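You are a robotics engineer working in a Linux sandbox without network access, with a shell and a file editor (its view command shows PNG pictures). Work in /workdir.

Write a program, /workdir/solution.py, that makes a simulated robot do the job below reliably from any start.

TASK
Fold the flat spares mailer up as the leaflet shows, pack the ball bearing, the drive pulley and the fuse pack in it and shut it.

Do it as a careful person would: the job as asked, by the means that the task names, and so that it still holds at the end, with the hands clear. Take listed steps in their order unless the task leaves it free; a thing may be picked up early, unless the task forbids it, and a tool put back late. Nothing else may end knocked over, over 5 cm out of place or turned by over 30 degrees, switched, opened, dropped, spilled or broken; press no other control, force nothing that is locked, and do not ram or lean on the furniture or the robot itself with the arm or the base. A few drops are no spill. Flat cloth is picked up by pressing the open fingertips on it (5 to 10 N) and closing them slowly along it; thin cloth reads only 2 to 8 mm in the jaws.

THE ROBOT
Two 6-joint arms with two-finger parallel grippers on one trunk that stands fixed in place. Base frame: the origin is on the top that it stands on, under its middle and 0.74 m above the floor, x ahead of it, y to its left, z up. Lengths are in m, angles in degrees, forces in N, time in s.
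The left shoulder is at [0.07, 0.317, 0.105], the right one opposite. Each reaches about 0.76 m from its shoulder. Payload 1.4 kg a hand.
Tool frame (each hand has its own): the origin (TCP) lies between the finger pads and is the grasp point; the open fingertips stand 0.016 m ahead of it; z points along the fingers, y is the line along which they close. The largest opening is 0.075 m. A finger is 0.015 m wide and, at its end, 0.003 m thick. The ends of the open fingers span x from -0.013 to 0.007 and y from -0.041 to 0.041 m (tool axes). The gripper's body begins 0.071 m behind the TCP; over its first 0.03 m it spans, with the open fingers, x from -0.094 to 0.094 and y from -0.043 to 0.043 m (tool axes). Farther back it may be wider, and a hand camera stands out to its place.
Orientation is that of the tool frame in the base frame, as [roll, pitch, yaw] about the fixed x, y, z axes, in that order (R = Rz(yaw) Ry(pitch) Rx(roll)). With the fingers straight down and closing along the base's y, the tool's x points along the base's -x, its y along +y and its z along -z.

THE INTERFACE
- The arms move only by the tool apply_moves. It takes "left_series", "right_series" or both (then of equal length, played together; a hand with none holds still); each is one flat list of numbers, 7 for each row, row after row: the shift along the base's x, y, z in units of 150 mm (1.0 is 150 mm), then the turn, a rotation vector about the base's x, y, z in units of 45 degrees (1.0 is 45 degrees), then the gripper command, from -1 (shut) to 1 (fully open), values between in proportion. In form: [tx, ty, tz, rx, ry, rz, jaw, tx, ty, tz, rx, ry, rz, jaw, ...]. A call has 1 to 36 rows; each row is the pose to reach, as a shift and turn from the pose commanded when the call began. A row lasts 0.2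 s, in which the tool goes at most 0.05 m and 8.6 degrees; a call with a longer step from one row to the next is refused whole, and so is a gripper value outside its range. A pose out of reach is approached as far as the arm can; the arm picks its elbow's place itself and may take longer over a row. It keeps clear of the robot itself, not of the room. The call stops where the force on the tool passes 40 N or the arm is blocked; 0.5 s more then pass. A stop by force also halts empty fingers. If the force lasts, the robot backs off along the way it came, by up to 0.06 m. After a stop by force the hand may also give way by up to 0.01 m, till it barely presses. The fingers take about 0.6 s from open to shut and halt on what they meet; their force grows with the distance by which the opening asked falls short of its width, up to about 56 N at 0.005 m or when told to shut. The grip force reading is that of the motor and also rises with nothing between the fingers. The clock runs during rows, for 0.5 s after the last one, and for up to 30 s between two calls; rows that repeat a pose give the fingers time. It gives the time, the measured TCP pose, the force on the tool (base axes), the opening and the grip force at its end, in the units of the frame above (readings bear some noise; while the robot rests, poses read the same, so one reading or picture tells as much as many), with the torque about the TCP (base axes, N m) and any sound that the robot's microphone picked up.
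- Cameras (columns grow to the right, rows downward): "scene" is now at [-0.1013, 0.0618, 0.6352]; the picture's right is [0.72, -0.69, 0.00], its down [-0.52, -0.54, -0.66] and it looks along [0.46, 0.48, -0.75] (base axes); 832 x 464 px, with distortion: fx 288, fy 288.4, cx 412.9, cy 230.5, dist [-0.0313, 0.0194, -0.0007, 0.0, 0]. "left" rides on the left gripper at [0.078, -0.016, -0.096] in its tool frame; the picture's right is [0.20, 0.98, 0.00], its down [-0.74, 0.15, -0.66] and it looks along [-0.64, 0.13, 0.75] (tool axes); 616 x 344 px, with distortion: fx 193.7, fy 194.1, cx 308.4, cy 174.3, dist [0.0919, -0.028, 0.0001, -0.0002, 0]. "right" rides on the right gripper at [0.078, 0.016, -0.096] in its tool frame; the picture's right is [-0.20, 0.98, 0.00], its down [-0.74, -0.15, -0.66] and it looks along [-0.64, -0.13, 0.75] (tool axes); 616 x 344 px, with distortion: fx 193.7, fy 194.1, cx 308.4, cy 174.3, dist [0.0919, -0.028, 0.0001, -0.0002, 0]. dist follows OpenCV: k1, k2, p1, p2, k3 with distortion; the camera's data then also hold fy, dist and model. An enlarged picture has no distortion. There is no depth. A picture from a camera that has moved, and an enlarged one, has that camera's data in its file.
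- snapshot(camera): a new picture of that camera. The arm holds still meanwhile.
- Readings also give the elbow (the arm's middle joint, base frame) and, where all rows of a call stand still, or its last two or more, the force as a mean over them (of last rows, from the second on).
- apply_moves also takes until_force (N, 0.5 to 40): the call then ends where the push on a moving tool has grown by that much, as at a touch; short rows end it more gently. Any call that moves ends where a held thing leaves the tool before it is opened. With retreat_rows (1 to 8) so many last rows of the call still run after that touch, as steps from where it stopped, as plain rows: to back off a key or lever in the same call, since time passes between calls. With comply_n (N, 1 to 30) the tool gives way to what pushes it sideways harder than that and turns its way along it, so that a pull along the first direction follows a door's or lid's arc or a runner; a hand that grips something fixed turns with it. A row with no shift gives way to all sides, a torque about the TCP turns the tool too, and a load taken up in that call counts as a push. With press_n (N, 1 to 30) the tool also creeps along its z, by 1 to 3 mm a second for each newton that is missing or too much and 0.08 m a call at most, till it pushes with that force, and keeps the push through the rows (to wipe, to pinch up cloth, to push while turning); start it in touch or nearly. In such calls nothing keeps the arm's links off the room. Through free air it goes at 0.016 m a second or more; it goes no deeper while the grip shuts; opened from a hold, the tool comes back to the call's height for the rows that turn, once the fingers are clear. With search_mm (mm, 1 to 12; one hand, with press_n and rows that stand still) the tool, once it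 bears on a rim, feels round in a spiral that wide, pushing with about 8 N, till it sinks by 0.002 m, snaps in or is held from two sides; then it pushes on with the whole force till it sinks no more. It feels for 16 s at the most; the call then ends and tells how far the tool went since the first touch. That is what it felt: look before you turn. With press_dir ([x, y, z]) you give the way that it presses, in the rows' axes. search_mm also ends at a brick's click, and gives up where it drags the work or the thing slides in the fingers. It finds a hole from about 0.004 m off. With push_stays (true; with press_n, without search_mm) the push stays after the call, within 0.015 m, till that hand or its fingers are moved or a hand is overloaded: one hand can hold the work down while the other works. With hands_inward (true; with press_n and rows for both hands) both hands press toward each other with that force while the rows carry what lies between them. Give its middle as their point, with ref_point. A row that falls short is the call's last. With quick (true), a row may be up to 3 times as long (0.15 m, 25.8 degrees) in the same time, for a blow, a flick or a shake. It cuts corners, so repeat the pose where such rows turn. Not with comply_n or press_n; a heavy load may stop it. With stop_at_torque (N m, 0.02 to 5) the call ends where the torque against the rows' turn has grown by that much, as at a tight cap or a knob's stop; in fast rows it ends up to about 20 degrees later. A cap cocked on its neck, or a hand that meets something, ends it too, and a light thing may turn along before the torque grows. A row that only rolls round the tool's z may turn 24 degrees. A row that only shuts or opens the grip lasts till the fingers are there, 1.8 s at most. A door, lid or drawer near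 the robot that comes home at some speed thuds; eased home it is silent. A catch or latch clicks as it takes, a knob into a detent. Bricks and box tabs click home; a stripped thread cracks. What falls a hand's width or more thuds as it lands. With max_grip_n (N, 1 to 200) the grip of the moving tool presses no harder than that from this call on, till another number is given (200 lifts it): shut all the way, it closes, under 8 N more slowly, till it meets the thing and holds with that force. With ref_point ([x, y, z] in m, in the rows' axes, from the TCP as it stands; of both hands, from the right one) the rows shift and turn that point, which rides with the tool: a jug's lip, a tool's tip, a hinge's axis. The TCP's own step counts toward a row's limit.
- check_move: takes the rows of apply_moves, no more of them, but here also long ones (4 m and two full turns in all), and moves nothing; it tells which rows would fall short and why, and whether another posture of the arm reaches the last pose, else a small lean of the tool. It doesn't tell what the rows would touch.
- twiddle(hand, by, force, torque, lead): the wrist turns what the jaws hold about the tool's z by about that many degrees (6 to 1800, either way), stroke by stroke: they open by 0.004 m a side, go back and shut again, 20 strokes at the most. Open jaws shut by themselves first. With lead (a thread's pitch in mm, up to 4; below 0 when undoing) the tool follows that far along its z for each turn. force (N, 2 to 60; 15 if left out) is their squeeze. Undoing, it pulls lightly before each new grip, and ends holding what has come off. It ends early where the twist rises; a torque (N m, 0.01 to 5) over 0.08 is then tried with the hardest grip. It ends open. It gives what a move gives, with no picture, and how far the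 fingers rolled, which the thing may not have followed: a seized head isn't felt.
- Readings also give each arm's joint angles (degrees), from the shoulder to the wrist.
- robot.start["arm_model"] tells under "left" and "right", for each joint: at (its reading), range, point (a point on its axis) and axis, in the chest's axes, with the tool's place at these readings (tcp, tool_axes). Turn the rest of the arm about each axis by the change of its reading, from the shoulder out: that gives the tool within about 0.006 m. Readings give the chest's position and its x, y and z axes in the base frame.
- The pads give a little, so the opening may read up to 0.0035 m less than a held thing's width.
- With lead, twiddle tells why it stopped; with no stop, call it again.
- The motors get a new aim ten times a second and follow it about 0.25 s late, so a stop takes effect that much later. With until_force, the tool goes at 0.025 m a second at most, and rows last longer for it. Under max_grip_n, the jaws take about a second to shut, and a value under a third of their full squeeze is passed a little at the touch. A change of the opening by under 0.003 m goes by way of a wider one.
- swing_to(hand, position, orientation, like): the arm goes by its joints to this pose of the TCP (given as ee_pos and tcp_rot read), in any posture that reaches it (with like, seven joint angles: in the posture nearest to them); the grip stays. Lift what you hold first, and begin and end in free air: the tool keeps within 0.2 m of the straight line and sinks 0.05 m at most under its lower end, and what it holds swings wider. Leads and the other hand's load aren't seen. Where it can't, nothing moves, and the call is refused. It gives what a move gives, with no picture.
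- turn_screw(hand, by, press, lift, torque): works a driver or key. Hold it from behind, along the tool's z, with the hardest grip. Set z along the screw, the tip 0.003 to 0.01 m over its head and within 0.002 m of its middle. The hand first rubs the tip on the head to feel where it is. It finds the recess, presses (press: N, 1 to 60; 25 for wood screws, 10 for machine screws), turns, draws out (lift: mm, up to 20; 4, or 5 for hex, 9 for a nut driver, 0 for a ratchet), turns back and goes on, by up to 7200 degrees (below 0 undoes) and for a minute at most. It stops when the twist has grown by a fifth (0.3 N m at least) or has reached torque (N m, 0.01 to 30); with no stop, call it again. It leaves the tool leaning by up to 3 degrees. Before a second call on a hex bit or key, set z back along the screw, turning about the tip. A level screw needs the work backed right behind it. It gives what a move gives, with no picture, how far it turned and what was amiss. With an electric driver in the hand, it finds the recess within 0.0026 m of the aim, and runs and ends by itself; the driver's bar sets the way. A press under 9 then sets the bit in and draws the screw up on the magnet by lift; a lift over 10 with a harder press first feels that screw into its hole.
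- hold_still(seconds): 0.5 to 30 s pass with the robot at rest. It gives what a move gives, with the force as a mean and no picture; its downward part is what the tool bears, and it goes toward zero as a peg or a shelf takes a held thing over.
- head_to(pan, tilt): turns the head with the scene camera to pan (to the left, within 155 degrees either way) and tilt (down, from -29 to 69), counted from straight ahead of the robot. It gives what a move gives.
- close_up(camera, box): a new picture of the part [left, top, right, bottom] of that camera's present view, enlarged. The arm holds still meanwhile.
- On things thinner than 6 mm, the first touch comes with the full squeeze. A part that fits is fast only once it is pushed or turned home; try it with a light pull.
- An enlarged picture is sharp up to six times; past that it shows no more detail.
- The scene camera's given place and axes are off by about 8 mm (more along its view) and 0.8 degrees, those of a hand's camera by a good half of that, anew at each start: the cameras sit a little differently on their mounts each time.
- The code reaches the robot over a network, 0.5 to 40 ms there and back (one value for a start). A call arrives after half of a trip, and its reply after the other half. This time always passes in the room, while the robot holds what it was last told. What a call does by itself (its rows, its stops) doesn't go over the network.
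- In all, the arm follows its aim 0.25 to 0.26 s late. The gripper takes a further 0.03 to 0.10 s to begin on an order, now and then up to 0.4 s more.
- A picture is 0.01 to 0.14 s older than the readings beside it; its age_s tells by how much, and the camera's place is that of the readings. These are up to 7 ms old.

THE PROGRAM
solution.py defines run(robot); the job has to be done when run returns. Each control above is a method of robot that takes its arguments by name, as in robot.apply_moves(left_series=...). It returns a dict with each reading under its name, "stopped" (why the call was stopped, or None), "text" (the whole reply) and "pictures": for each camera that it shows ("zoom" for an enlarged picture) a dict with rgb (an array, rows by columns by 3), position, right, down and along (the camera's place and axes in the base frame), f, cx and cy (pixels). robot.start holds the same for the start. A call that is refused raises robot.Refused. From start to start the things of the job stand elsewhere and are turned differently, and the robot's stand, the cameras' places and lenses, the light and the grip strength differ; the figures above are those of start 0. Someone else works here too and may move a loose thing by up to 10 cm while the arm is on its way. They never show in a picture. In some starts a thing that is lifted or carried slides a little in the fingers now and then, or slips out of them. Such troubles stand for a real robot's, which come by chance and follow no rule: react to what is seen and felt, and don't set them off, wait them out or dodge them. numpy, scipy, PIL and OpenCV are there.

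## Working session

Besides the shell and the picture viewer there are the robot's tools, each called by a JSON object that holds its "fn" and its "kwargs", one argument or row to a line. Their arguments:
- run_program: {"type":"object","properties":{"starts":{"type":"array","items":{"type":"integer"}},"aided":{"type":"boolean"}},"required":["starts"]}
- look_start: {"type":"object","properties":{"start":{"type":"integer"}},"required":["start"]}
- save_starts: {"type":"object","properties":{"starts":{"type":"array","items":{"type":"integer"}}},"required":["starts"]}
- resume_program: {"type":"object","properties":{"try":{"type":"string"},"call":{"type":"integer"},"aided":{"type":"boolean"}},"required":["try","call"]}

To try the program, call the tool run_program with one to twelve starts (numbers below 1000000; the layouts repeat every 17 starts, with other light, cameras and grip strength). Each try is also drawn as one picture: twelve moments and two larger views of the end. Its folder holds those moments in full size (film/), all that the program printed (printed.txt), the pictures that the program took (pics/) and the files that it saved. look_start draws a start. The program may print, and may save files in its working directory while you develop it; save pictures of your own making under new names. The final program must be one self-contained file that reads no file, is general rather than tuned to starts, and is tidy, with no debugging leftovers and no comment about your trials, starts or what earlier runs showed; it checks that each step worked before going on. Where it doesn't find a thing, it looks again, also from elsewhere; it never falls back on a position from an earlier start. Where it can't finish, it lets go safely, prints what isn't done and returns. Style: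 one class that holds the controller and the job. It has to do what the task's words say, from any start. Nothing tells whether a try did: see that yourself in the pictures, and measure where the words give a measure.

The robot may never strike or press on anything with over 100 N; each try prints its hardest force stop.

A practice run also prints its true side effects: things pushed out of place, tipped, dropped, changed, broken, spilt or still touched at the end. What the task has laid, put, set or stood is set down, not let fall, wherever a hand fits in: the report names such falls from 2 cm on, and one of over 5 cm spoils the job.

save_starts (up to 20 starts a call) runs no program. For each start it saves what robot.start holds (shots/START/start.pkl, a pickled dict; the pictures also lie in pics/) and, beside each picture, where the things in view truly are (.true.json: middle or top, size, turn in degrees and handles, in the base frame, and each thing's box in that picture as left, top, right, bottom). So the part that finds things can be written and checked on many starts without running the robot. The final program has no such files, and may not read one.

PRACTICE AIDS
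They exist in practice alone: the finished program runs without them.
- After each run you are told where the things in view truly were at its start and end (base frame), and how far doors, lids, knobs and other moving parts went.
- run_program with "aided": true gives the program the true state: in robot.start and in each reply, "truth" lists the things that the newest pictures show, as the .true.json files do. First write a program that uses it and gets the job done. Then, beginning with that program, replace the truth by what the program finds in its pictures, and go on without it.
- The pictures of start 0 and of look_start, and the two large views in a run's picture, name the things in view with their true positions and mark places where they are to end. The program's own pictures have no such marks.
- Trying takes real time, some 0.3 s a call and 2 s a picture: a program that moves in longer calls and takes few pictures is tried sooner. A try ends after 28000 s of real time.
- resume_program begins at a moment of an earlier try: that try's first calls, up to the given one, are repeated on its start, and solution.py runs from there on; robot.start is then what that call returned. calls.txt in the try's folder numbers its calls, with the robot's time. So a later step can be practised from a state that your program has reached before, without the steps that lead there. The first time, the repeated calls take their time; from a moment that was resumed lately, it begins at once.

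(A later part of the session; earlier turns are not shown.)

```bash
cd /workdir && sed -n 570,1000p solution.py
```

```text
        self.fingertips = {hand: [] for hand in HANDS}
        self.lag = {hand: JOINT_LAG.copy() for hand in HANDS}
        self.trim = {hand: np.zeros((2, 6)) for hand in HANDS}
        self.jaw = {hand: OPEN for hand in HANDS}
        self.point = {hand: np.zeros(3) for hand in HANDS}
        self.command, self.aim, self.way, self.force, self.mount = {}, {}, {}, {}, {}
        self.adopt_reading()
        self.head_error = np.zeros(6)
        self.overview = None
        self.carrying = None
        self.clicks, self.top_bent = 0, False
        self.place = self.tight_side = None
        self.parts = {}
        self.grips_tried = []
        self.bare = self.inland = self.clear = None
        self.angles = dict.fromkeys(CREASES, 0.0)

    # ------------------------------------------------------------ arms

    def call(self, control, **arguments):
        reply = getattr(self.robot, control)(**arguments)
        if 'left_ee_pos' in reply:
            self.reading = reply
        self.clicks += sum(line.count('click') for line in reply['text'].splitlines() if 'heard' in line)
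        return reply

    def read_pose(self, hand):
        """Fingertip pose as the motors tell it."""
        axes = Rotation.from_euler('xyz', self.reading[hand + '_tcp_rot'], degrees=True).as_matrix()
        return frame(1e3 * vec(*self.reading[hand + '_ee_pos']) + axes @ TCP_TO_TIP, axes)

    def joints(self, hand):
        return inverse(hand, self.read_pose(hand))

    def opening(self, hand):
        return 1e3 * self.reading[hand + '_opening']

    def play(self, hand):
        return np.tanh(5 * (self.command[hand] - self.joints(hand)))

    def adopt_reading(self):
        """Takes the arms' present posture as their command, as the robot does at a stop."""
        for hand in HANDS:
            self.command[hand] = self.aim[hand] = self.joints(hand)
            self.way[hand], self.force[hand] = np.zeros(6), np.zeros(3)
        self.adrift = set(HANDS)

    def tip(self, hand):
        """Where the hand's working point is."""
        q = self.joints(hand) - LINK_FLEX * self.bend(hand)
        return apply(arm_pose(hand, q, self.errors[hand], self.play(hand)), self.point[hand])

    def bend(self, hand):
        return deflection(hand, self.aim[hand], self.force[hand], self.point[hand])

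    def target(self, hand):
        """Pose that the hand's working point is meant to have."""
        return arm_pose(hand, self.aim[hand], self.errors[hand]) @ frame(self.point[hand])

    def solve(self, hand, position, axes, point=(0, 0, 0)):
        """Joint readings at which a point of the tool truly has this pose."""
        errors = self.errors[hand]
        q = inverse(hand, np.linalg.inv(base_shift(hand, errors)) @ frame(position - axes @ point, axes))
        return q - errors[:6] - sag(hand, q - errors[:6])

    def room(self, hand, legs):
        """How near to a joint's end these legs take the arm."""
        return min(joint_margin(self.solve(hand, leg['to'], leg['axes'], leg.get('point', (0, 0, 0)))) for leg in legs)

    def leg(self, hand, to=None, axes=None, jaw=None, force=None, point=None, speed=60, swing=False, rows=1):
        """One leg of a path: the rows it needs, and its joints, jaw and force at a share of the way.

        `point` is the tool point that goes to `to` and pushes with `force`; it stays in use afterwards.
        A swing goes by the joints, without dipping, and eases in and out; other legs are straight.
        """
        if point is not None:
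            self.point[hand] = vec(*point)
        start, q0, jaw0, force0 = self.target(hand), self.aim[hand], self.jaw[hand], self.force[hand]
        to = start[:3, 3] if to is None else to
        axes = start[:3, :3] if axes is None else axes
        jaw = jaw0 if jaw is None else jaw
        force = force0 if force is None else vec(*force)
        shift, turn = to - start[:3, 3], rotvec(axes @ start[:3, :3].T)
        q1 = self.solve(hand, to, axes, self.point[hand])
        if joint_margin(q1) < min(-5, joint_margin(q0)) or q1[2] < 10:
            raise Failed(f'the {hand} hand cannot reach {np.round(to)}')
        need = [rows, abs(jaw - jaw0) / 25, norm((force - force0) * (1, 1, 0.4)) / 2.5]
        if swing:
            need += [1 + norm(shift) / 30, 1 + norm(turn) / 5.3, 1 + abs(q1 - q0).max() / 6]
        else:
            need += [norm(shift) / (0.2 * speed), norm(turn) / 6]

        def at(share):
            if swing:
                eased = share ** 2 * (3 - 2 * share)
                pose = arm_pose(hand, q0 + (q1 - q0) * eased, self.errors[hand]) @ frame(self.point[hand])
                dip = max(0, start[2, 3] + eased * shift[2] - pose[2, 3])
                for rise in np.linspace(dip, 0, 9):
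                    q = self.solve(hand, pose[:3, 3] + (0, 0, rise), pose[:3, :3], self.point[hand])
                    if joint_margin(q) > 0:
                        break
            else:
                q = self.solve(hand, start[:3, 3] + share * shift, rot(*share * turn) @ start[:3, :3],
                               self.point[hand])
            return q, jaw0 + share * (jaw - jaw0), force0 + share * (force - force0)

        return int(np.ceil(max(need))), at

    def lead(self, hand):
        """Joint command that brings the soft, rubbing joints to their aim with the wanted push."""
        way, (below, above) = self.way[hand], self.lag[hand] + self.trim[hand]
        friction = (above + below) / 2 + way * ((above - below) / 2 + JOINT_PLAY)
        return self.aim[hand] + friction + (1 + LINK_FLEX) * self.bend(hand)

    def move(self, **paths):
        """Moves the hands along their paths (a leg, or a list of legs), leg by leg together."""
        paths = {hand: [path] if isinstance(path, dict) else path for hand, path in paths.items()}
        rows = {hand: [] for hand in paths}
        before = [dict(state) for state in (self.aim, self.jaw, self.force, self.way)]
        for legs in zip_longest(*paths.values(), fillvalue={}):
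            try:
                plans = {hand: self.leg(hand, **leg) for hand, leg in zip(paths, legs)}
            except Failed:
                self.aim, self.jaw, self.force, self.way = before
                raise
            count = max(need for need, _ in plans.values())
            for hand, (_, at) in plans.items():
                for i in range(count):
                    q, self.jaw[hand], self.force[hand] = at((i + 1) / count)
                    self.way[hand] = (self.way[hand] + (q - self.aim[hand]) / 0.12).clip(-1, 1)
                    self.trim[hand] *= np.exp(-abs(q - self.aim[hand]).max() / 12)
                    self.aim[hand] = q
                    rows[hand].append((self.lead(hand), self.jaw[hand]))
        self.send(rows)

    def go(self, hand, *path, **leg):
        self.move(**{hand: list(path) or leg})

    def ease(self, hand, *path):
        """Goes leg by leg, letting the soft joints and the card catch up after each."""
        for leg in path:
            self.go(hand, leg)

    def series(self, hand, rows):
        """Rows of joint commands and jaw openings, as the robot takes them."""
        origin, numbers = tcp_pose(hand, self.command[hand]), []
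        for q, jaw in rows:
            pose = tcp_pose(hand, q)
            numbers += [*(pose - origin)[:3, 3] / 150, *rotvec(pose[:3, :3] @ origin[:3, :3].T) / 45,
                        np.clip(2 * jaw / OPEN - 1, -1, 1)]
        return [float(number) for number in numbers]

    def passable(self, hand, legs, jaw, margin=14):
        """Whether the arm can swing through these poses and keep a margin to the mast and to its own foot."""
        for body in (MAST[0], ARM_BASE[hand]):
            stops = [self.command[hand]]
            stops += [self.solve(hand, leg['to'] + margin * unit((body - leg['to']) * (1, 1, 0)), leg['axes'])
                      for leg in legs]
            rows = [(q, jaw) for a, b in zip(stops, stops[1:]) for q in np.linspace(a, b, 36 // len(legs))[1:]]
            if 'would meet' in self.call('check_move', **{hand + '_series': self.series(hand, rows)})['text']:
                return False
        return True

    def berth(self, hand, start, end):
        """How far from what stands on the bench the hand keeps on its swing between two poses."""
        stops = [self.solve(hand, leg['to'], leg['axes']) for leg in (start, end)]
        return on_map(self.clear, np.vstack([apply(arm_pose(hand, q, self.errors[hand]), HAND_BULK)
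                                             for q in np.linspace(*stops, 7)[1:]]))

    def send(self, rows):
        """Plays rows of joint commands and jaw openings, splitting those that are too long."""
        fine, last = [], {hand: self.command[hand] for hand in rows}
        for row in zip(*rows.values()):
            steps = [between(tcp_pose(hand, last[hand]), tcp_pose(hand, q)) for hand, (q, _) in zip(rows, row)]
            parts = 1 + int(max(max(norm(step[:3]) / 48, norm(step[3:]) / 8.3) for step in steps))
            fine += [{hand: (last[hand] + (q - last[hand]) * (i + 1) / parts, jaw)
                      for hand, (q, jaw) in zip(rows, row)} for i in range(parts)]
            last = {hand: q for hand, (q, _) in zip(rows, row)}
        while fine:
            batch = fine[:36]
            reply = self.call('apply_moves', **{hand + '_series': self.series(hand, [row[hand] for row in batch])
                                                for hand in batch[0]})
            self.command.update({hand: q for hand, (q, _) in batch[-1].items()})
            gave_way = re.search(r'row (\d+).*held thing left', reply['stopped'] or '')
            if gave_way and not self.carrying:
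                return self.take_up(fine[int(gave_way[1]) - 1:])
            if reply['stopped'] or 'out of reach' in reply['text']:
                self.adopt_reading()
                raise Failed(reply['stopped'] or 'a hand fell short of its path')
            fine = fine[36:]

    def take_up(self, left_over):
        """Card that yields between the fingers ends a call too; this plays the rest of its rows."""
        rows = {}
        for hand in HANDS:
            standing, opening = (self.command[hand], self.jaw[hand]), self.opening(hand)
            # A small change of the opening would go by way of a wide one, and let the card spring out.
            rows[hand] = [(q, opening if jaw and abs(jaw - opening) < 3.2 else jaw)
                          for q, jaw in (row.get(hand, standing) for row in left_over)]
        self.command, self.adrift = {hand: self.joints(hand) for hand in HANDS}, set(HANDS)
        self.send(rows)

    def settle(self, *hands, within=0.8):
        """Trims hands in free air onto their aim, learning how far each joint lags."""
        for _ in range(3):
            rows = {}
            for hand in hands:
                q = self.joints(hand)
                miss = self.aim[hand] + JOINT_PLAY * self.way[hand] - q
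                for joint in np.nonzero(abs(self.way[hand]) == 1)[0]:
                    side = int(self.way[hand][joint] > 0)
                    self.lag[hand][side, joint] += 0.15 * np.clip(miss[joint], -0.5, 0.5)
                    self.trim[hand][side, joint] += 0.85 * np.clip(miss[joint], -0.5, 0.5)
                if norm(self.tip(hand) - self.target(hand)[:3, 3]) > within:
                    self.way[hand] = np.where(abs(miss) > 0.1, np.sign(miss), self.way[hand])
                    rows[hand] = [(self.lead(hand), self.jaw[hand])] * 2
            if not rows:
                return
            self.send(rows)

    def lift(self, hand, height):
        """Legs that end a hand's push and raise it to this height at least."""
        x, y, z = self.target(hand)[:3, 3]
        return [dict(force=(0, 0, 0)), dict(to=vec(x, y, max(z, height)), speed=120)]

    def home(self, hand):
        return dict(to=REST_SPOT[hand], axes=pointing(), swing=True)

    def swing_round(self, hand, **leg):
        """Swings to a pose, by way of the resting spot if the robot itself or anything else is in the direct way."""
        pose, home = self.target(hand), self.home(hand)
        direct = self.berth(hand, dict(to=pose[:3, 3], axes=pose[:3, :3]), leg) >= min(10, self.berth(hand, home, leg))
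        self.go(hand, *[] if direct and self.passable(hand, [leg], self.opening(hand)) else [home], dict(leg, swing=True))

    def resting(self, hand):
        return norm(self.target(hand)[:3, 3] - REST_SPOT[hand]) < 1

    def rest(self, *hands):
        """Frees and lifts the hands and takes them out of the head camera's way."""
        for hand in sorted(hands or HANDS, key=lambda hand: -self.target(hand)[2, 3]):
            if self.opening(hand) > self.jaw[hand] + 4:
                self.go(hand, jaw=min(OPEN, self.opening(hand) + 20), rows=3)
            if not self.resting(hand):
                self.go(hand, *self.lift(hand, 70), dict(self.home(hand), point=(0, 0, 0)))
            if hand in self.adrift:
                self.anchor(hand)

    def let_go(self):
        """Puts back what is carried, ends all pushes and grips, and takes the hands away as far as it can."""
        spare = suppress(Failed, self.robot.Refused)
        if self.carrying:
            hand, way_back = self.carrying
            with spare:
                if 25 < self.opening(hand) < 60:
                    self.go(hand, *self.lift(hand, 80), *way_back)
            self.carrying = None
        for hand in HANDS:
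            with spare:
                self.go(hand, dict(force=(0, 0, 0)), dict(jaw=OPEN if self.opening(hand) > 1 else 0, rows=5))
        for hand in HANDS:
            pose = self.target(hand)
            back = dict(to=apply(pose, (0, 0, -55)), axes=pose[:3, :3], point=self.point[hand])
            if not self.resting(hand) and self.room(hand, [back]) > 0:
                with spare:
                    self.go(hand, back)
        for hand in 2 * sorted(HANDS, key=lambda hand: -self.target(hand)[2, 3]):
            with spare:
                self.rest(hand)

    def anchor(self, hand):
        """Rows count from the robot's own command; an absolute move makes that known again."""
        tcp = forward(hand, self.command[hand]) @ frame(-TCP_TO_TIP)
        self.call('swing_to', hand=hand, position=(tcp[:3, 3] / 1e3).tolist(),
                  orientation=Rotation.from_matrix(tcp[:3, :3]).as_euler('xyz', degrees=True).tolist())
        self.adrift.discard(hand)

    # ------------------------------------------------------------ cameras

    def look(self, camera, box=None):
        """A new picture, with the camera's pose as well as it is known."""
        if box is None:
            picture = self.call('snapshot', camera=camera)['pictures'][camera]
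        else:
            picture = self.call('close_up', camera=camera, box=[int(edge) for edge in box])['pictures']['zoom']
        axes = Rotation.from_matrix(np.array([picture[key] for key in ('right', 'down', 'along')]).T)
        told = frame(1e3 * vec(*picture['position']), axes.as_matrix())
        if camera == 'scene':
            pose = told @ nudge(self.head_error)
        else:
            self.mount[camera] = np.linalg.inv(self.read_pose(camera)) @ told
            pose = self.camera_pose(camera, self.joints(camera), self.play(camera), self.errors[camera])
        return dict(rgb=np.asarray(picture['rgb'], np.float32), told=told, pose=pose,
                    focal=vec(picture['f'], picture.get('fy', picture['f'])),
                    centre=vec(picture['cx'], picture['cy']), dist=picture.get('dist', (0, 0)))

    def camera_pose(self, hand, q, play, errors):
        return arm_pose(hand, q, errors, play) @ self.mount[hand] @ nudge(errors[12:18])

    def turn_head(self, pan, tilt):
        self.call('head_to', pan=pan, tilt=tilt)
        self.overview = self.look('scene')

    def look_at(self, points):
        """An enlarged picture of these points from the head."""
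        pixels = project(self.overview, points)
        size = vec(*self.overview['rgb'].shape[1::-1])
        half = size / 2 * np.clip(((np.ptp(pixels, axis=0) + 24) / size).max(), 1 / 6, 0.99)
        middle = np.clip((pixels.min(0) + pixels.max(0)) / 2, half, size - 1 - half)
        return self.look('scene', [*(middle - half), *(middle + half)])

    def locate_blank(self):
        """Finds the flat blank from the head, and the head camera's error with it."""
        self.overview = self.look('scene')
        rough = search_blank(self.overview)
        view = self.look_at(apply(flat_frame(rough), OUTLINE))
        x, _, matches = fit_outline(
            view, lambda x: np.linalg.inv(flat_frame(rough + x[6:])) @ view['told'] @ nudge(x),
            vec(6, 6, 10, 0.6, 0.6, 0.6, 30, 30, 6), (24, 16, 10, 6, 4, 3))
        if matches < 100:
            return False
        self.head_error, self.place = x[:6], rough + x[6:]
        self.overview['pose'] = self.overview['told'] @ nudge(self.head_error)
        return True

    def sight_fingers(self, hand):
        """Finds the open fingertips in the hand's camera: they are what stays dark while the hand shifts."""
        spot, views = self.target(hand)[:3, 3], []
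        for shift in ((14, 0, 10), (0, 14 * SIDE[hand], 10), (0, 0, 0)):
            self.go(hand, to=spot + shift, jaw=OPEN, rows=4)
            views.append(self.look(hand))
        view = dict(views[0], rgb=np.max([view['rgb'] for view in views], 0))
        tips = find_fingertips(view, self.mount[hand], self.opening(hand))

        def misfit(error):
            mount = self.mount[hand] @ nudge(error)
            return np.append([project(view, corner, mount) - pixel for corner, pixel in tips], error / ERROR_SPREAD[12:])

        if len(tips) == 2 and least_squares(misfit, np.zeros(6)).cost < 14:
            self.fingertips[hand] = [(dict(view, rgb=None), *tip) for tip in tips]

    def sight_blank(self, hand, limit=np.inf):
        """Measures the hand camera's pose on the flat blank and, if that is plausible, refits the arm's errors."""
        if not self.fingertips[hand]:
            self.sight_fingers(hand)
        view = self.look(hand)
        guess, spread = np.linalg.inv(flat_frame(self.place)) @ view['pose'], vec(20, 20, 20, 6, 6, 6)
        fits = [fit_outline(view, lambda x: guess @ nudge(x), spread, reaches)
                for reaches in ((36, 24, 16, 10, 6, 4, 3), (10, 6, 4, 3))]
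        fits = [fit for fit in fits if fit[2] >= 80 and norm(fit[0] / spread) < 1.8]
        if not fits:
            return False
        x, covariance, _ = max(fits, key=lambda fit: fit[2])
        weight = np.linalg.cholesky(np.linalg.inv(covariance + np.diag(vec(0.7, 0.7, 0.7, 0.2, 0.2, 0.2) ** 2))).T
        self.sightings[hand].append((self.joints(hand), self.play(hand), view['pose'] @ nudge(x), weight))
        self.fit_arm(hand, limit)
        return True

    def fit_arm(self, hand, limit):
        """Fits the arm's errors to the sightings that agree within `limit` standard errors. Gives their number."""
        def misses(errors):
            return np.array([weight @ between(seen, self.camera_pose(hand, q, play, errors))
                             for q, play, seen, weight in sightings])

        def misfit(errors):
            mount = self.mount[hand] @ nudge(errors[12:])
            tips = [1.5 * (project(view, corner, mount) - pixel) for view, corner, pixel in self.fingertips[hand]]
            return np.concatenate([*misses(errors), *tips, errors / ERROR_SPREAD])

        sightings = list(self.sightings[hand])
        while True:
            self.errors[hand] = least_squares(misfit, 0 * ERROR_SPREAD, loss='soft_l1', f_scale=2,
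                                              x_scale=ERROR_SPREAD, max_nfev=25).x
            if len(sightings) < 2 or norm(misses(self.errors[hand])).max() < limit:
                return len(sightings)
            del sightings[norm(misses(self.errors[hand])).argmax()]

    # ------------------------------------------------------------ the bench and the parts

    def outlooks(self):
        """Gives one camera after another to look over the bench with: the head, past each arm in turn, then the hands."""
        self.rest()
        for pan in (HEAD_POSE['pan'], 55, -50):
            self.turn_head(pan, HEAD_POSE['tilt'])
            yield 'scene'
        for hand, side in SIDE.items():
            self.go(hand, to=vec(250, 100 * side, 125), axes=pointing(65 * side, 15, 65 * side), swing=True)
            self.turn_head(-50 * side, 48)
            yield 'scene'
            self.rest(hand)
        for hand, side in SIDE.items():
            for turn in (0, 35 * side, -35 * side):
                self.go(hand, to=ARM_BASE[hand] + rot(z=turn) @ (215, 0, 30), axes=pointing(turn), jaw=0, swing=True)
                yield hand
            self.rest(hand)

    def see_part(self, name, view, near, floor=0.0, within=3.5):
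        """Takes a part's place from a near or enlarged picture, if that shows it whole."""
        found = find_part(view, name, square_grid(near, 150, 1.0), floor)
        if found and found[0][0] < within:
            self.parts[name] = found[0][1]
            return True
        return False

    def spot_parts(self, camera):
        """Takes a closer look at whatever has the colour of a missing part."""
        view = self.overview if camera == 'scene' else self.look(camera)
        for name in [name for name in PARTS if name not in self.parts]:
            tried = []
            for _, place in find_part(view, name, square_grid(vec(250, 0), 850, 2.5)):
                if len(tried) < 3 and all(norm((place - other)[:2]) > 50 for other in tried):
                    tried.append(place)
                    closer = self.look_at(apply(flat_frame(place), circle(75, 9))) if camera == 'scene' else view
                    if self.see_part(name, closer, place):
                        break

    def survey(self):
        """Finds the blank and the parts, and maps the bench's edges and what stands on it."""
        plans = []
        for camera in self.outlooks():
            if camera == 'scene':
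                if self.place is None:
                    self.locate_blank()
                plan = plan_view(self.overview, MAP_GRID, 0)
                hidden = arm_shadow(self.overview, {hand: self.joints(hand) for hand in HANDS})
                plans.append((plan, (distance_from(plan.sum(-1) == 0) > 12) & ~hidden))
            self.spot_parts(camera)
            if len(plans) == 5 and len(self.parts) == len(PARTS):
                break
        self.rest()
        self.turn_head(**HEAD_POSE)
        if self.place is None:
```

```bash
cd /workdir && sed -n 1000,1440p solution.py
```

```text
        if self.place is None:
            raise Failed('the flat mailer is not to be seen')
        from_blank = distance_from(footprint(apply(flat_frame(self.place), OUTLINE)))
        from_parts = distance_from(footprint(*[apply(flat_frame(place), circle(30, 0)) for place in self.parts.values()]))
        self.bare = bare_bench(plans, abs(from_blank - 32) < 20)
        corners = MAP_GRID[self.bare]
        bench = footprint(corners[ConvexHull(corners).vertices])
        self.inland = distance_from(~bench) - distance_from(bench)
        clutter = np.any([seen for _, seen in plans], 0) & ~self.bare
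        clutter &= (self.inland > 12) & (from_blank > 20) & (from_parts > 35)
        self.clear = distance_from(distance_from(~clutter) > 10) - 10
        self.bare |= (from_blank < 20) | (from_parts < 20)

    def seek_part(self, name):
        self.parts.pop(name, None)
        for camera in self.outlooks():
            self.spot_parts(camera)
            if name in self.parts:
                break
        self.rest()
        self.turn_head(**HEAD_POSE)
        if name not in self.parts:
            raise Failed(f'the {name} is not to be seen')

    def inside_tray(self, points):
        """How far inside the tray's walls points lie."""
        x, y, _ = self.in_box(points).T
        return np.minimum(91 - abs(x), 63 - abs(y))

    def grip_room(self, hand, name, spot, axes):
        """How much room a hand has at a part on the bench: to its joints' ends, itself, the mast and other things."""
        pose = frame((*spot[:2], 4), axes)
        bulk = apply(pose, HAND_BULK)
        fingers = apply(pose, [(x, y, 0) for x in (-20, 6) for y in (-45, 45)])[:, :2]
        wall_room = np.inf
        if self.angles['front']:
            girth = apply(pose, [(x, y * (PARTS[name]['width'] / 2 + 22), -47) for x in (-50, 6) for y in (-1, 1)])
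            wall_room = 2 * (np.sign(self.inside_tray(pose[:3, 3])) * self.inside_tray(girth)).min()
        return min(wall_room, 3 * self.room(hand, [dict(to=pose[:3, 3] + (0, 0, z), axes=axes) for z in (0, 80)]),
                   foot_room(hand, pose), norm(bulk[:, None] - np.linspace(*MAST, 12)).min() - 45,
                   self.berth(hand, self.home(hand), dict(to=pose[:3, 3], axes=axes)) + 5,
                   *[2 * norm(fingers - place[:2]).min() - 60 for other, place in self.parts.items() if other != name])

    def best_grip(self, name, spot, hands, leans, turns=range(0, 360, 20)):
        """The room, hand, turn, lean and opening of the best grip on a part that lies at this spot."""
        def merit(room, hand, turn, lean):
            outward = spot[:2] - ARM_BASE[hand][:2]
            in_vain = sum(norm(spot[:2] - place[:2]) < 15 and abs(wrap(turn - tried)) < 30
                          for place, tried in self.grips_tried)
            return (min(room, 40) + min(room, 80) / 10 - lean / 2 - norm(outward) / 30
                    - abs(wrap(turn - heading(outward))) / 20 - 12 * in_vain)

        grips = [(self.grip_room(hand, name, spot, pointing(turn, lean, turn)), hand, turn, lean)
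                 for hand in hands for turn in turns for lean in leans]
        grips = sorted((grip for grip in grips if grip[0] > -10), key=lambda grip: -merit(*grip))[:10]
        for spare, margin in ((35, 14), (14, 14), (14, 4), (12, -4)):
            for room, hand, turn, lean in grips:
                jaw = min(OPEN, PARTS[name]['width'] + min(spare, 14 + max(room, 0)))
                way_down = [dict(to=vec(*spot[:2], z), axes=pointing(turn, lean, turn)) for z in (80, 0)]
                if self.passable(hand, [self.home(hand), *way_down], jaw, margin):
                    return min(room, spare / 3 + margin), hand, turn, lean, jaw
        return -np.inf, hands[0], turns[0], leans[0], OPEN

    def pick_up(self, name):
        """Grips a part, upright if it can, and lifts it a little. Gives the hand and its lean."""
        square, first = name == 'fuse pack', self.parts[name]
        floor = CARD if self.angles['front'] and self.inside_tray(first * (1, 1, 0)) > 0 else 0.0
        turns = first[2] + vec(0, 180) if square else range(0, 360, 20)
        room, hand, turn, lean, jaw = self.best_grip(name, first, HANDS, [0], turns)
        if room < 12 and not floor:
            room, hand, turn, lean, jaw = self.best_grip(name, first, HANDS, (0, 12, 24, 36), turns)
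        if room < -10:
            raise Failed(f'the {name} is out of reach')
        self.grips_tried.append((first, turn))

        def above(height):
            x, y, yaw = self.parts[name]
            twist = turn + square * wrap(2 * (yaw - first[2])) / 2
            return dict(to=vec(x, y, floor + height), axes=pointing(twist, lean, twist))

        self.go(hand, **above(80), jaw=jaw, point=GRIP_POINT, swing=True)
        for height in (56 if floor else 34, 4):
            self.settle(hand, within=2)
            if not self.angles['front'] and height > 4:
                self.sight_blank(hand)
            if not self.see_part(name, self.look(hand), first, floor, within=5):
                del self.parts[name]
                raise Failed(f'the {name} is no longer there')
            if norm((self.parts[name] - first)[:2]) > 40:
                raise Failed(f'the {name} has moved')
            self.go(hand, dict(above(self.target(hand)[2, 3] - floor), jaw=jaw), above(height))
        self.go(hand, dict(rows=1), dict(jaw=0, rows=7), dict(rows=2))
        self.check_grip(hand, name)
        self.carrying = hand, [dict(above(70), swing=True), above(15), dict(above(4), speed=25)]
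        self.go(hand, above(40))
        return hand, lean

    def check_grip(self, hand, name):
        if abs(self.opening(hand) - PARTS[name]['width']) > 9:
            self.parts.pop(name)
            raise Failed(f'the {name} is not in the fingers')

    def set_down(self, hand, name, spot, axes):
        """Lowers the held part onto a spot, allowing for how it sits in the fingers, and lets go."""
        height = self.target(hand)[2, 3]
        self.settle(hand, within=2)
        self.check_grip(hand, name)
        tip, slid = self.tip(hand), 0.0
        if self.see_part(name, self.look(hand), tip, tip[2] - 4):
            slid = np.clip((self.parts[name] - tip)[:2] @ axes[:2, 0], -12, 12)
        aim = spot - slid * axes[:, 0] * (1, 1, 0)
        self.go(hand, dict(to=vec(*aim[:2], height)), dict(to=aim + (0, 0, 14)),
                dict(to=aim + (0, 0, 3), force=(0, 0, -1), speed=25), dict(rows=2))
        self.carrying = None
        self.parts[name] = vec(*spot[:2], heading(axes[:, 0]))
        self.go(hand, dict(jaw=PARTS[name]['width'] + 9, rows=5), dict(rows=3), *self.lift(hand, 80))

    def park(self, name, hand, lean, from_work):
        """Sets the held part down on bare bench, clear of the work and within easy reach."""
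        reach = norm(MAP_GRID - ARM_BASE[hand][:2])
        room = np.min([from_work - 45, self.inland - 50, self.clear - 70, distance_from(~self.bare) - 15, reach - 160,
                       350 - reach, norm(MAP_GRID * (1, 0.7)) - 135, MAP_GRID[..., 0] - 10,
                       *[norm(MAP_GRID - place[:2]) - 85 for other, place in self.parts.items() if other != name]], 0)
        merit = np.minimum(room, 15) - norm(MAP_GRID - self.parts[name][:2]) / 60
        choices = []
        for _ in range(8):
            spot = MAP_GRID.reshape(-1, 2)[merit.argmax()]
            grip_room, _, turn, *_ = self.best_grip(name, spot, [hand], [lean])
            choices.append((merit.max() + min(grip_room, 25), *spot, turn))
            merit[norm(MAP_GRID - spot) < 50] = -np.inf
        _, x, y, turn = max(choices)
        self.swing_round(hand, to=vec(x, y, 45), axes=pointing(turn, lean, turn))
        self.set_down(hand, name, vec(x, y, 0), pointing(turn, lean, turn))

    def put_in(self, name):
        """Sets a part into the tray. A leaning hand doesn't fit in, so it only brings the part nearer."""
        hand, lean = self.pick_up(name)
        if lean:
            return self.park(name, hand, lean, distance_from(footprint(apply(flat_frame(self.place), circle(190, 0)))))
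        x, y, turn = PARTS[name]['slot']
        axes = self.hold(hand, turn)
        near = norm((self.parts[name] - self.at(0, 40, 0))[:2]) < 280
        self.go(hand, *self.lift(hand, 80 if near else 40))
        self.swing_round(hand, to=self.at(150 * SIDE[hand], 0, 80), axes=axes)
        self.go(hand, dict(to=self.at(x, y, 78), swing=True), dict(to=self.at(x, y, 62)))
        self.set_down(hand, name, self.at(x, y, CARD), axes)

    # ------------------------------------------------------------ the flat blank

    def at(self, x, y, z):
        """A point of the box frame in the base frame."""
        return apply(flat_frame(self.place), (x, y, z))

    def in_box(self, point):
        return apply(np.linalg.inv(flat_frame(self.place)), point)

    def toward(self, x, y, z):
        return rot(z=self.place[2]) @ vec(x, y, z)

    def hold(self, hand, turn=0.0, lean=0.0, toward=90.0, tilt=0.0):
        """Tool axes against the box: headings count from the lid's side round to the other hand's.

        `tilt` then swings the fingers toward the lid.
        """
        side = SIDE[hand]
        return rot(z=self.place[2]) @ rot(x=tilt) @ rot(z=90) @ pointing(side * turn, lean, side * toward)

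    def arms_offset(self):
        """How far the place where the head sees the hands at work lies from where their motors tell."""
        spot = vec(*WORK_SPOT[:2], 20)
        return np.mean([spot - forward(hand, self.solve(hand, spot, pointing(0, 20, 90 * SIDE[hand])))[:3, 3]
                        for hand in HANDS], 0) * (1, 1, 0)

    def spot(self, step):
        """Where the mailer is to lie for a step."""
        if self.tight_side == 'left':
            x, y, yaw = TIGHT_SPOTS[' '.join(OTHER.get(word, word) for word in step.split())]
            return self.arms_offset() + (x, -y, -180 - yaw)
        return self.arms_offset() + (TIGHT_SPOTS[step] if self.tight_side else WORK_SPOT)

    def drag_blank(self):
        """Slides and turns the blank under the fingertips to the work spot."""
        goal, margin = self.spot('blank'), 15
        for tries in range(20):
            if not self.locate_blank():
                raise Failed('the blank is not to be seen')
            middle = apply(flat_frame(self.place), BLANK_MIDDLE)
            shift = apply(flat_frame(goal), BLANK_MIDDLE) - middle
            turn = wrap(goal[2] - self.place[2])
            if max(norm(shift) / 3, abs(turn)) < (2 if self.tight_side and tries < 6 else 4):
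                return
            turn /= np.ceil(abs(turn) / 72 + 1e-6)
            for share in (1, 0.5, 0) if norm(shift) < 90 else (0,):
                tracks = self.drag_tracks(middle, shift, share * turn, margin)
                if len(tracks) == 2:
                    break
            if not self.attempt(self.drag_along, tracks):
                margin = min(margin + 10, 55)
        raise Failed('the blank would not come to the work spot')

    def drag_tracks(self, middle, shift, turn, margin):
        """For each hand that can follow it, the track of a spot on its side of the blank."""
        on_card = distance_from(~footprint(apply(flat_frame(self.place), OUTLINE)))

        def tracks_round(centre, span):
            tracks = {}
            for hand in HANDS:
                spot = centre + rot(z=-turn / 2) @ vec(0, -span * SIDE[hand], 0)
                track = [middle + share * shift + rot(z=share * turn) @ (spot - middle)
                         for share in np.linspace(0, 1, 7)]
                reach = norm((track - ARM_BASE[hand])[:, :2])
                if (on_map(on_card, spot) < 14 or on_map(self.inland, track) < 20
                        or reach.min() < 135 + margin or reach.max() > 480
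                        or hand == self.tight_side and np.max(track, 0)[0] > WORK_SPOT[0] - 15):
                    continue
                for twist in (20, -15, 55):
                    axes = pointing(twist * SIDE[hand], 15, 75 * SIDE[hand])
                    if (min(foot_room(hand, frame(p, axes)) for p in track) > margin
                            and self.room(hand, [dict(to=p, axes=axes) for p in track]) > 8):
                        tracks[hand] = track, axes
                        break
            return tracks

        grips = sorted(((self.at(x, y, CARD), span, abs(x)) for x in (-40, 0, 40) for y in range(-55, 200, 15)
                        for span in (100, 80)), key=lambda grip: abs(grip[0][0] - 270) - 3 * grip[1] + grip[2])
        tracks = max((tracks_round(*grip[:2]) for grip in grips), key=len)
        if not tracks and not turn:
            raise Failed('the blank is out of reach')
        return tracks

    def drag_along(self, tracks):
        expected = self.place
        for height in (55, 110):
            self.move(**{hand: dict(to=track[0] + (0, 0, height), axes=axes, swing=True)
                         for hand, (track, axes) in tracks.items()})
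            if all([self.sight_blank(hand) for hand in tracks]):
                break
            if self.locate_blank() and norm(wrap(self.place - expected)) > 15:
                raise Failed('the blank has moved')
        paths = {}
        for hand, (track, _) in tracks.items():
            pulls = [2.8 * unit(b - a) + (0, 0, -5) for a, b in zip(track, track[1:])]
            paths[hand] = [dict(to=track[0] + (0, 0, 12), jaw=0, swing=True), dict(to=track[0], speed=25),
                           dict(force=(0, 0, -5), rows=2), dict(force=pulls[0])]
            paths[hand] += [dict(to=p, force=pull) for p, pull in zip(track[1:], pulls)] + [dict(rows=2)]
        self.move(**paths)
        for _ in range(3):
            behind = {hand: (track[-1] - self.tip(hand)) * (1, 1, 0) for hand, (track, _) in tracks.items()}
            if max(map(norm, behind.values())) < 4:
                break
            self.move(**{hand: dict(to=self.target(hand)[:3, 3] + gap.clip(-15, 15)) for hand, gap in behind.items()})
        self.move(**{hand: dict(to=self.tip(hand), force=(0, 0, -3)) for hand in tracks})

    def calibrate(self):
        """Learns both arms' errors by looking at the blank from poses like those of the work."""
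        self.sightings = {hand: [] for hand in HANDS}
        for number, (x, y, z, *hold) in enumerate(CALIBRATION_POSES):
            try:
                self.move(**{hand: dict(to=self.at(SIDE[hand] * x, y, z), axes=self.hold(hand, *hold), jaw=0, swing=True)
                             for hand in HANDS})
            except Failed:
                self.rest()
                continue
            self.settle(*HANDS, within=9)
            for hand in HANDS:
                if not number:
                    self.sight_fingers(hand)
                self.sight_blank(hand, limit=15)
        if min([self.fit_arm(hand, limit=15) for hand in HANDS]) < 5:
            raise Failed('the hand cameras do not make out the blank')
        self.rest()


    # ------------------------------------------------------------ folding

    def panel(self, name, angle=None):
        """Takes a panel's points from the flat blank to the base frame, with its own crease at this angle."""
        return flat_frame(self.place) @ folding(name, self.angles if angle is None else {**self.angles, name: angle})

    def wait(self, seconds):
        self.call('hold_still', seconds=seconds)

    def hold_down(self, hand, x, y, force=22, hold=(10, 22), z=CARD, point=(0, 0, 0)):
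        """Presses the mailer onto the bench at a point on the hand's own side."""
        spot = self.at(SIDE[hand] * x, y, z)
        self.go(hand, *self.lift(hand, 70),
                dict(to=vec(*spot[:2], 70), axes=self.hold(hand, *hold), jaw=0, point=point, swing=True),
                dict(to=spot + (0, 0, 12)), dict(to=spot, speed=25), dict(force=(0, 0, -force)))

    def hold_wall(self, hand, y=-15, force=10):
        """Holds the mailer down by a finger laid across the top of a side, clear of the other hand's work."""
        self.hold_down(hand, 92, y, force, hold=(0, 70), z=50, point=(0, -6 * SIDE[hand], -14))

    def pry_side(self, hand, force):
        """Lifts a side by the friction on its cut edge till it keeps a gap to the bench."""
        side, name, other = SIDE[hand], hand + ' side', OTHER[hand]

        def pry(angle):
            pose = self.panel(name, angle)
            return dict(to=apply(pose, (side * 141, 0, 0.5)), axes=self.hold(hand, 0, 5 - angle / 4),
                        force=pose[:3, :3] @ (-force * side, 0, min(5, 0.4 * angle)), speed=20)

        self.hold_down(other, 78, 0, 21)
        self.go(hand, to=self.at(side * 148, 0, 14), axes=self.hold(hand, 0, 5), point=(0, -39 * side, 0),
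                jaw=OPEN, swing=True)
        self.settle(hand)
        self.go(hand, dict(to=self.at(side * 146, 0, -1), speed=20), dict(force=(0, 0, -2), rows=2))
        self.move(**{hand: dict(to=self.at(side * 141, 0, 0), force=self.toward(-force * side, 0, -2)),
                     other: dict(force=self.toward((force - 5) * side, 0, -21))})
        self.go(hand, *map(pry, range(0, 29, 4)))
        slipped = side * self.in_box(self.tip(hand))[0] < 110
        if not slipped:
            self.wait(6)
        self.move(**{hand: [dict(force=(0, 0, 0)), dict(to=self.at(side * 152, 0, 22))],
                     other: dict(force=self.toward(2 * side, 0, -21))})
        self.go(other, *self.lift(other, 25))
        if slipped:
            raise Failed(f'the finger slipped off the {name}')

    def raise_side(self, hand):
        side, name = SIDE[hand], hand + ' side'
        self.hold_down(OTHER[hand], 35, 0, 22)
        self.go(hand, to=self.at(side * 152, 0, 12), axes=self.hold(hand, 0, 58), jaw=0, point=(0, 0, 0), swing=True)
        self.settle(hand)
        self.go(hand, dict(to=self.at(side * 146, 0, 1), speed=20), dict(to=self.at(side * 125, 0, 1), speed=20))
        if side * self.in_box(self.tip(hand))[0] > 135:
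            raise Failed(f'the finger did not get under the {name}')

        def push(angle, force):
            pose = self.panel(name, angle)
            return dict(to=apply(pose, (side * (125 + angle / 30), 0, -0.4)), force=pose[:3, 2] * force)

        self.go(hand, *[push(angle, 5 if angle < 60 else 3.5) for angle in range(15, 136, 10)])
        self.ease(hand, push(142, 9), push(149, 11), dict(push(149, 11.5), rows=3), push(149, 9.8))
        self.wait(9)
        self.angles.update({name: 88.0, hand + ' front ear': -22.0, hand + ' back ear': -22.0})
        self.go(hand, push(140, 4), *[push(angle, 0) for angle in range(125, 60, -20)])

    def grip_pose(self, name, angle, spot, along, thumb):
        """Leg to a grip on a panel: the tips at `spot`, the fingers along one way, their straight edges another."""
        pose = self.panel(name, angle)
        along = unit(vec(*along))
        across = unit(np.cross(along, thumb))
        return dict(to=apply(pose, spot), axes=pose[:3, :3] @ np.array([np.cross(across, along), across, along]).T)

    def check_pinch(self, hand, name):
        if self.opening(hand) < 1:
            raise Failed(f'the fingers missed the {name}')

    def pinch_fold(self, hand, name, x, y, slants, first, most, last):
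        """Pinches an ear or a wing at x, y from its outer edge, bends it too far, and lets go where it stays.

        Of the fingers' slants toward the base's middle, it takes the first that leaves the joints room.
        """
        def grip(angle, slant, out=0):
            along = unit(vec(-np.sign(x), -np.sign(y) * slant, 0))
            return self.grip_pose(name, angle, vec(x, y, CARD / 2) - out * along, along, (0, -np.sign(y), 0))

        slant = max(slants, key=lambda slant: min(7, self.room(
            hand, [grip(first, slant, 38), grip(first, slant), grip(most, slant), grip(last, slant, 38)])))
        outside, astride = (dict(grip(first, slant), to=grip(min(first, self.angles[name] + 25), slant, out)['to'])
                            for out in (38, 0))
        self.go(hand, **outside, jaw=66, point=(0, 0, 0), swing=True)
        self.go(hand, astride, dict(grip(first, slant), jaw=0, rows=7), dict(rows=2))
        self.check_pinch(hand, name)
        self.go(hand, *[grip(angle, slant) for angle in np.linspace(first, most, 13)[1:]])
        self.wait(9)
        self.angles[name] = min(last, 0.59 * most)
        self.go(hand, *[grip(angle, slant) for angle in np.linspace(most, last, 7)[1:]],
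                dict(jaw=26, rows=3), grip(last, slant, 38))

    def side_grip(self, hand, angle, y, depth):
        """Leg that sets the fingers astride the hand's own side, this far below its top."""
        side = SIDE[hand]
        return self.grip_pose(hand + ' side', angle, (side * (139.7 - depth), y, CARD / 2), (-side, 0, 0), (0, -1, 0))

    def fold_ear(self, hand, end):
        """Folds an ear in while the other hand holds its own side, leant out of the way."""
        name, other, way = f'{hand} {end} ear', OTHER[hand], 1 if end == 'back' else -1

        def holder(angle, depth=18):
            return self.side_grip(other, angle, -30 * way, depth)

        self.go(other, dict(holder(85, -20), jaw=50, point=(0, 0, 0), swing=True), holder(85), dict(jaw=0, rows=4),
                holder(66))
        self.angles[hand + ' side'] = 83.0
        self.pinch_fold(hand, name, SIDE[hand] * 123, 100 * way, (0, 0.05, 0.1, 0.15, 0.2),
                        max(4, self.angles[name] + 20), 157, 93 + way)
        self.rest(hand)
        upright = 95 if self.angles[other + ' front ear'] > 60 else 91
        self.go(other, holder(upright), dict(jaw=25, rows=3), holder(91, -20))

    def straighten_side(self, hand):
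        angle = self.angles[hand + ' side']
        self.go(hand, dict(self.side_grip(hand, angle, 0, -20), jaw=50, point=(0, 0, 0), swing=True),
                self.side_grip(hand, angle, 0, 18), dict(jaw=0, rows=4), self.side_grip(hand, 94, 0, 18), dict(rows=15),
                dict(jaw=25, rows=3), self.side_grip(hand, 92, 0, -20))

    def front_pose(self, wall, roll):
        """Takes the inner wall's points to the base frame, for the front wall's angle and the roll over it."""
        return flat_frame(self.place) @ folding('inner', dict(front=wall, top=roll / 2, inner=roll / 2))

    def slip_under(self, hand, x, y, turn, lean, toward):
        """Lays a finger under a flat panel at x, y while the other hand lifts that end of the mailer."""
        side, other = SIDE[hand], OTHER[hand]

        def grip(depth):
            return self.side_grip(other, 90, 10 * np.sign(y), depth)

        raised = dict(to=grip(24)['to'] + (0, 0, 34), axes=rot(*self.toward(7 * np.sign(y), 0, 0)) @ grip(24)['axes'])
        self.move(**{other: dict(**grip(-25), jaw=50, point=(0, 0, 0), swing=True),
                     hand: dict(to=self.at(side * (x + 44), y, 40), axes=self.hold(hand, turn, lean - 8 * (y < 0), toward),
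                                jaw=OPEN, point=(0, -39 * side * np.sign(y), 0), swing=True)})
        self.move(**{other: [grip(24), dict(jaw=0, rows=5), raised], hand: dict(to=self.at(side * (x + 44), y, 15))})
        self.go(hand, dict(to=self.at(side * x, y, 15), axes=self.hold(hand, turn, lean, toward), speed=40),
                dict(to=self.at(side * x, y, 7), speed=20))
        self.go(other, {**grip(24), 'speed': 30}, dict(jaw=25, rows=3), grip(-25))

    def raise_front(self, hand, most=100):
        """Raises the front wall on one finger, then pinches the inner wall and breaks its crease."""
        side = SIDE[hand]
        self.hold_down(OTHER[hand], 40, 18, 20, hold=(90, 35, 90, -12))

        def push(wall):
            pose = self.front_pose(wall, 12)
            return dict(to=apply(pose, (side * 64, -144, min(-1, wall / 4 - 15))), force=3 * pose[:3, 2],
                        axes=self.hold(hand, 165 - wall * 5 / 6, 52 - wall / 6))

        def grip(wall, roll, force=0, depth=26):
            self.angles.update(front=wall, top=min(12, roll / 2))
            leg = self.grip_pose('inner', roll - self.angles['top'], (side * 60, depth - 168.4, CARD / 2),
                                 (-0.7 * side, 1, 0), (side, 0, 0))
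            return dict(leg, force=-force * self.panel('front')[:3, 2])

        self.go(hand, *[push(wall) for wall in range(20, 81, 10)],
                dict(grip(85, 0), point=(0, 0, 0), jaw=10), dict(jaw=0, rows=4))
        self.check_pinch(hand, 'inner wall')
        self.go(hand, *[grip(85 - roll / 2, roll, min(5, roll / 10)) for roll in np.linspace(0, most, 6)[1:]])
        self.wait(5)
        way_out = grip(40, 75, 2), grip(45, 52), dict(jaw=25, rows=3), grip(45, 52, depth=-15)
        self.angles.update(front=43, top=1, inner=53)
```

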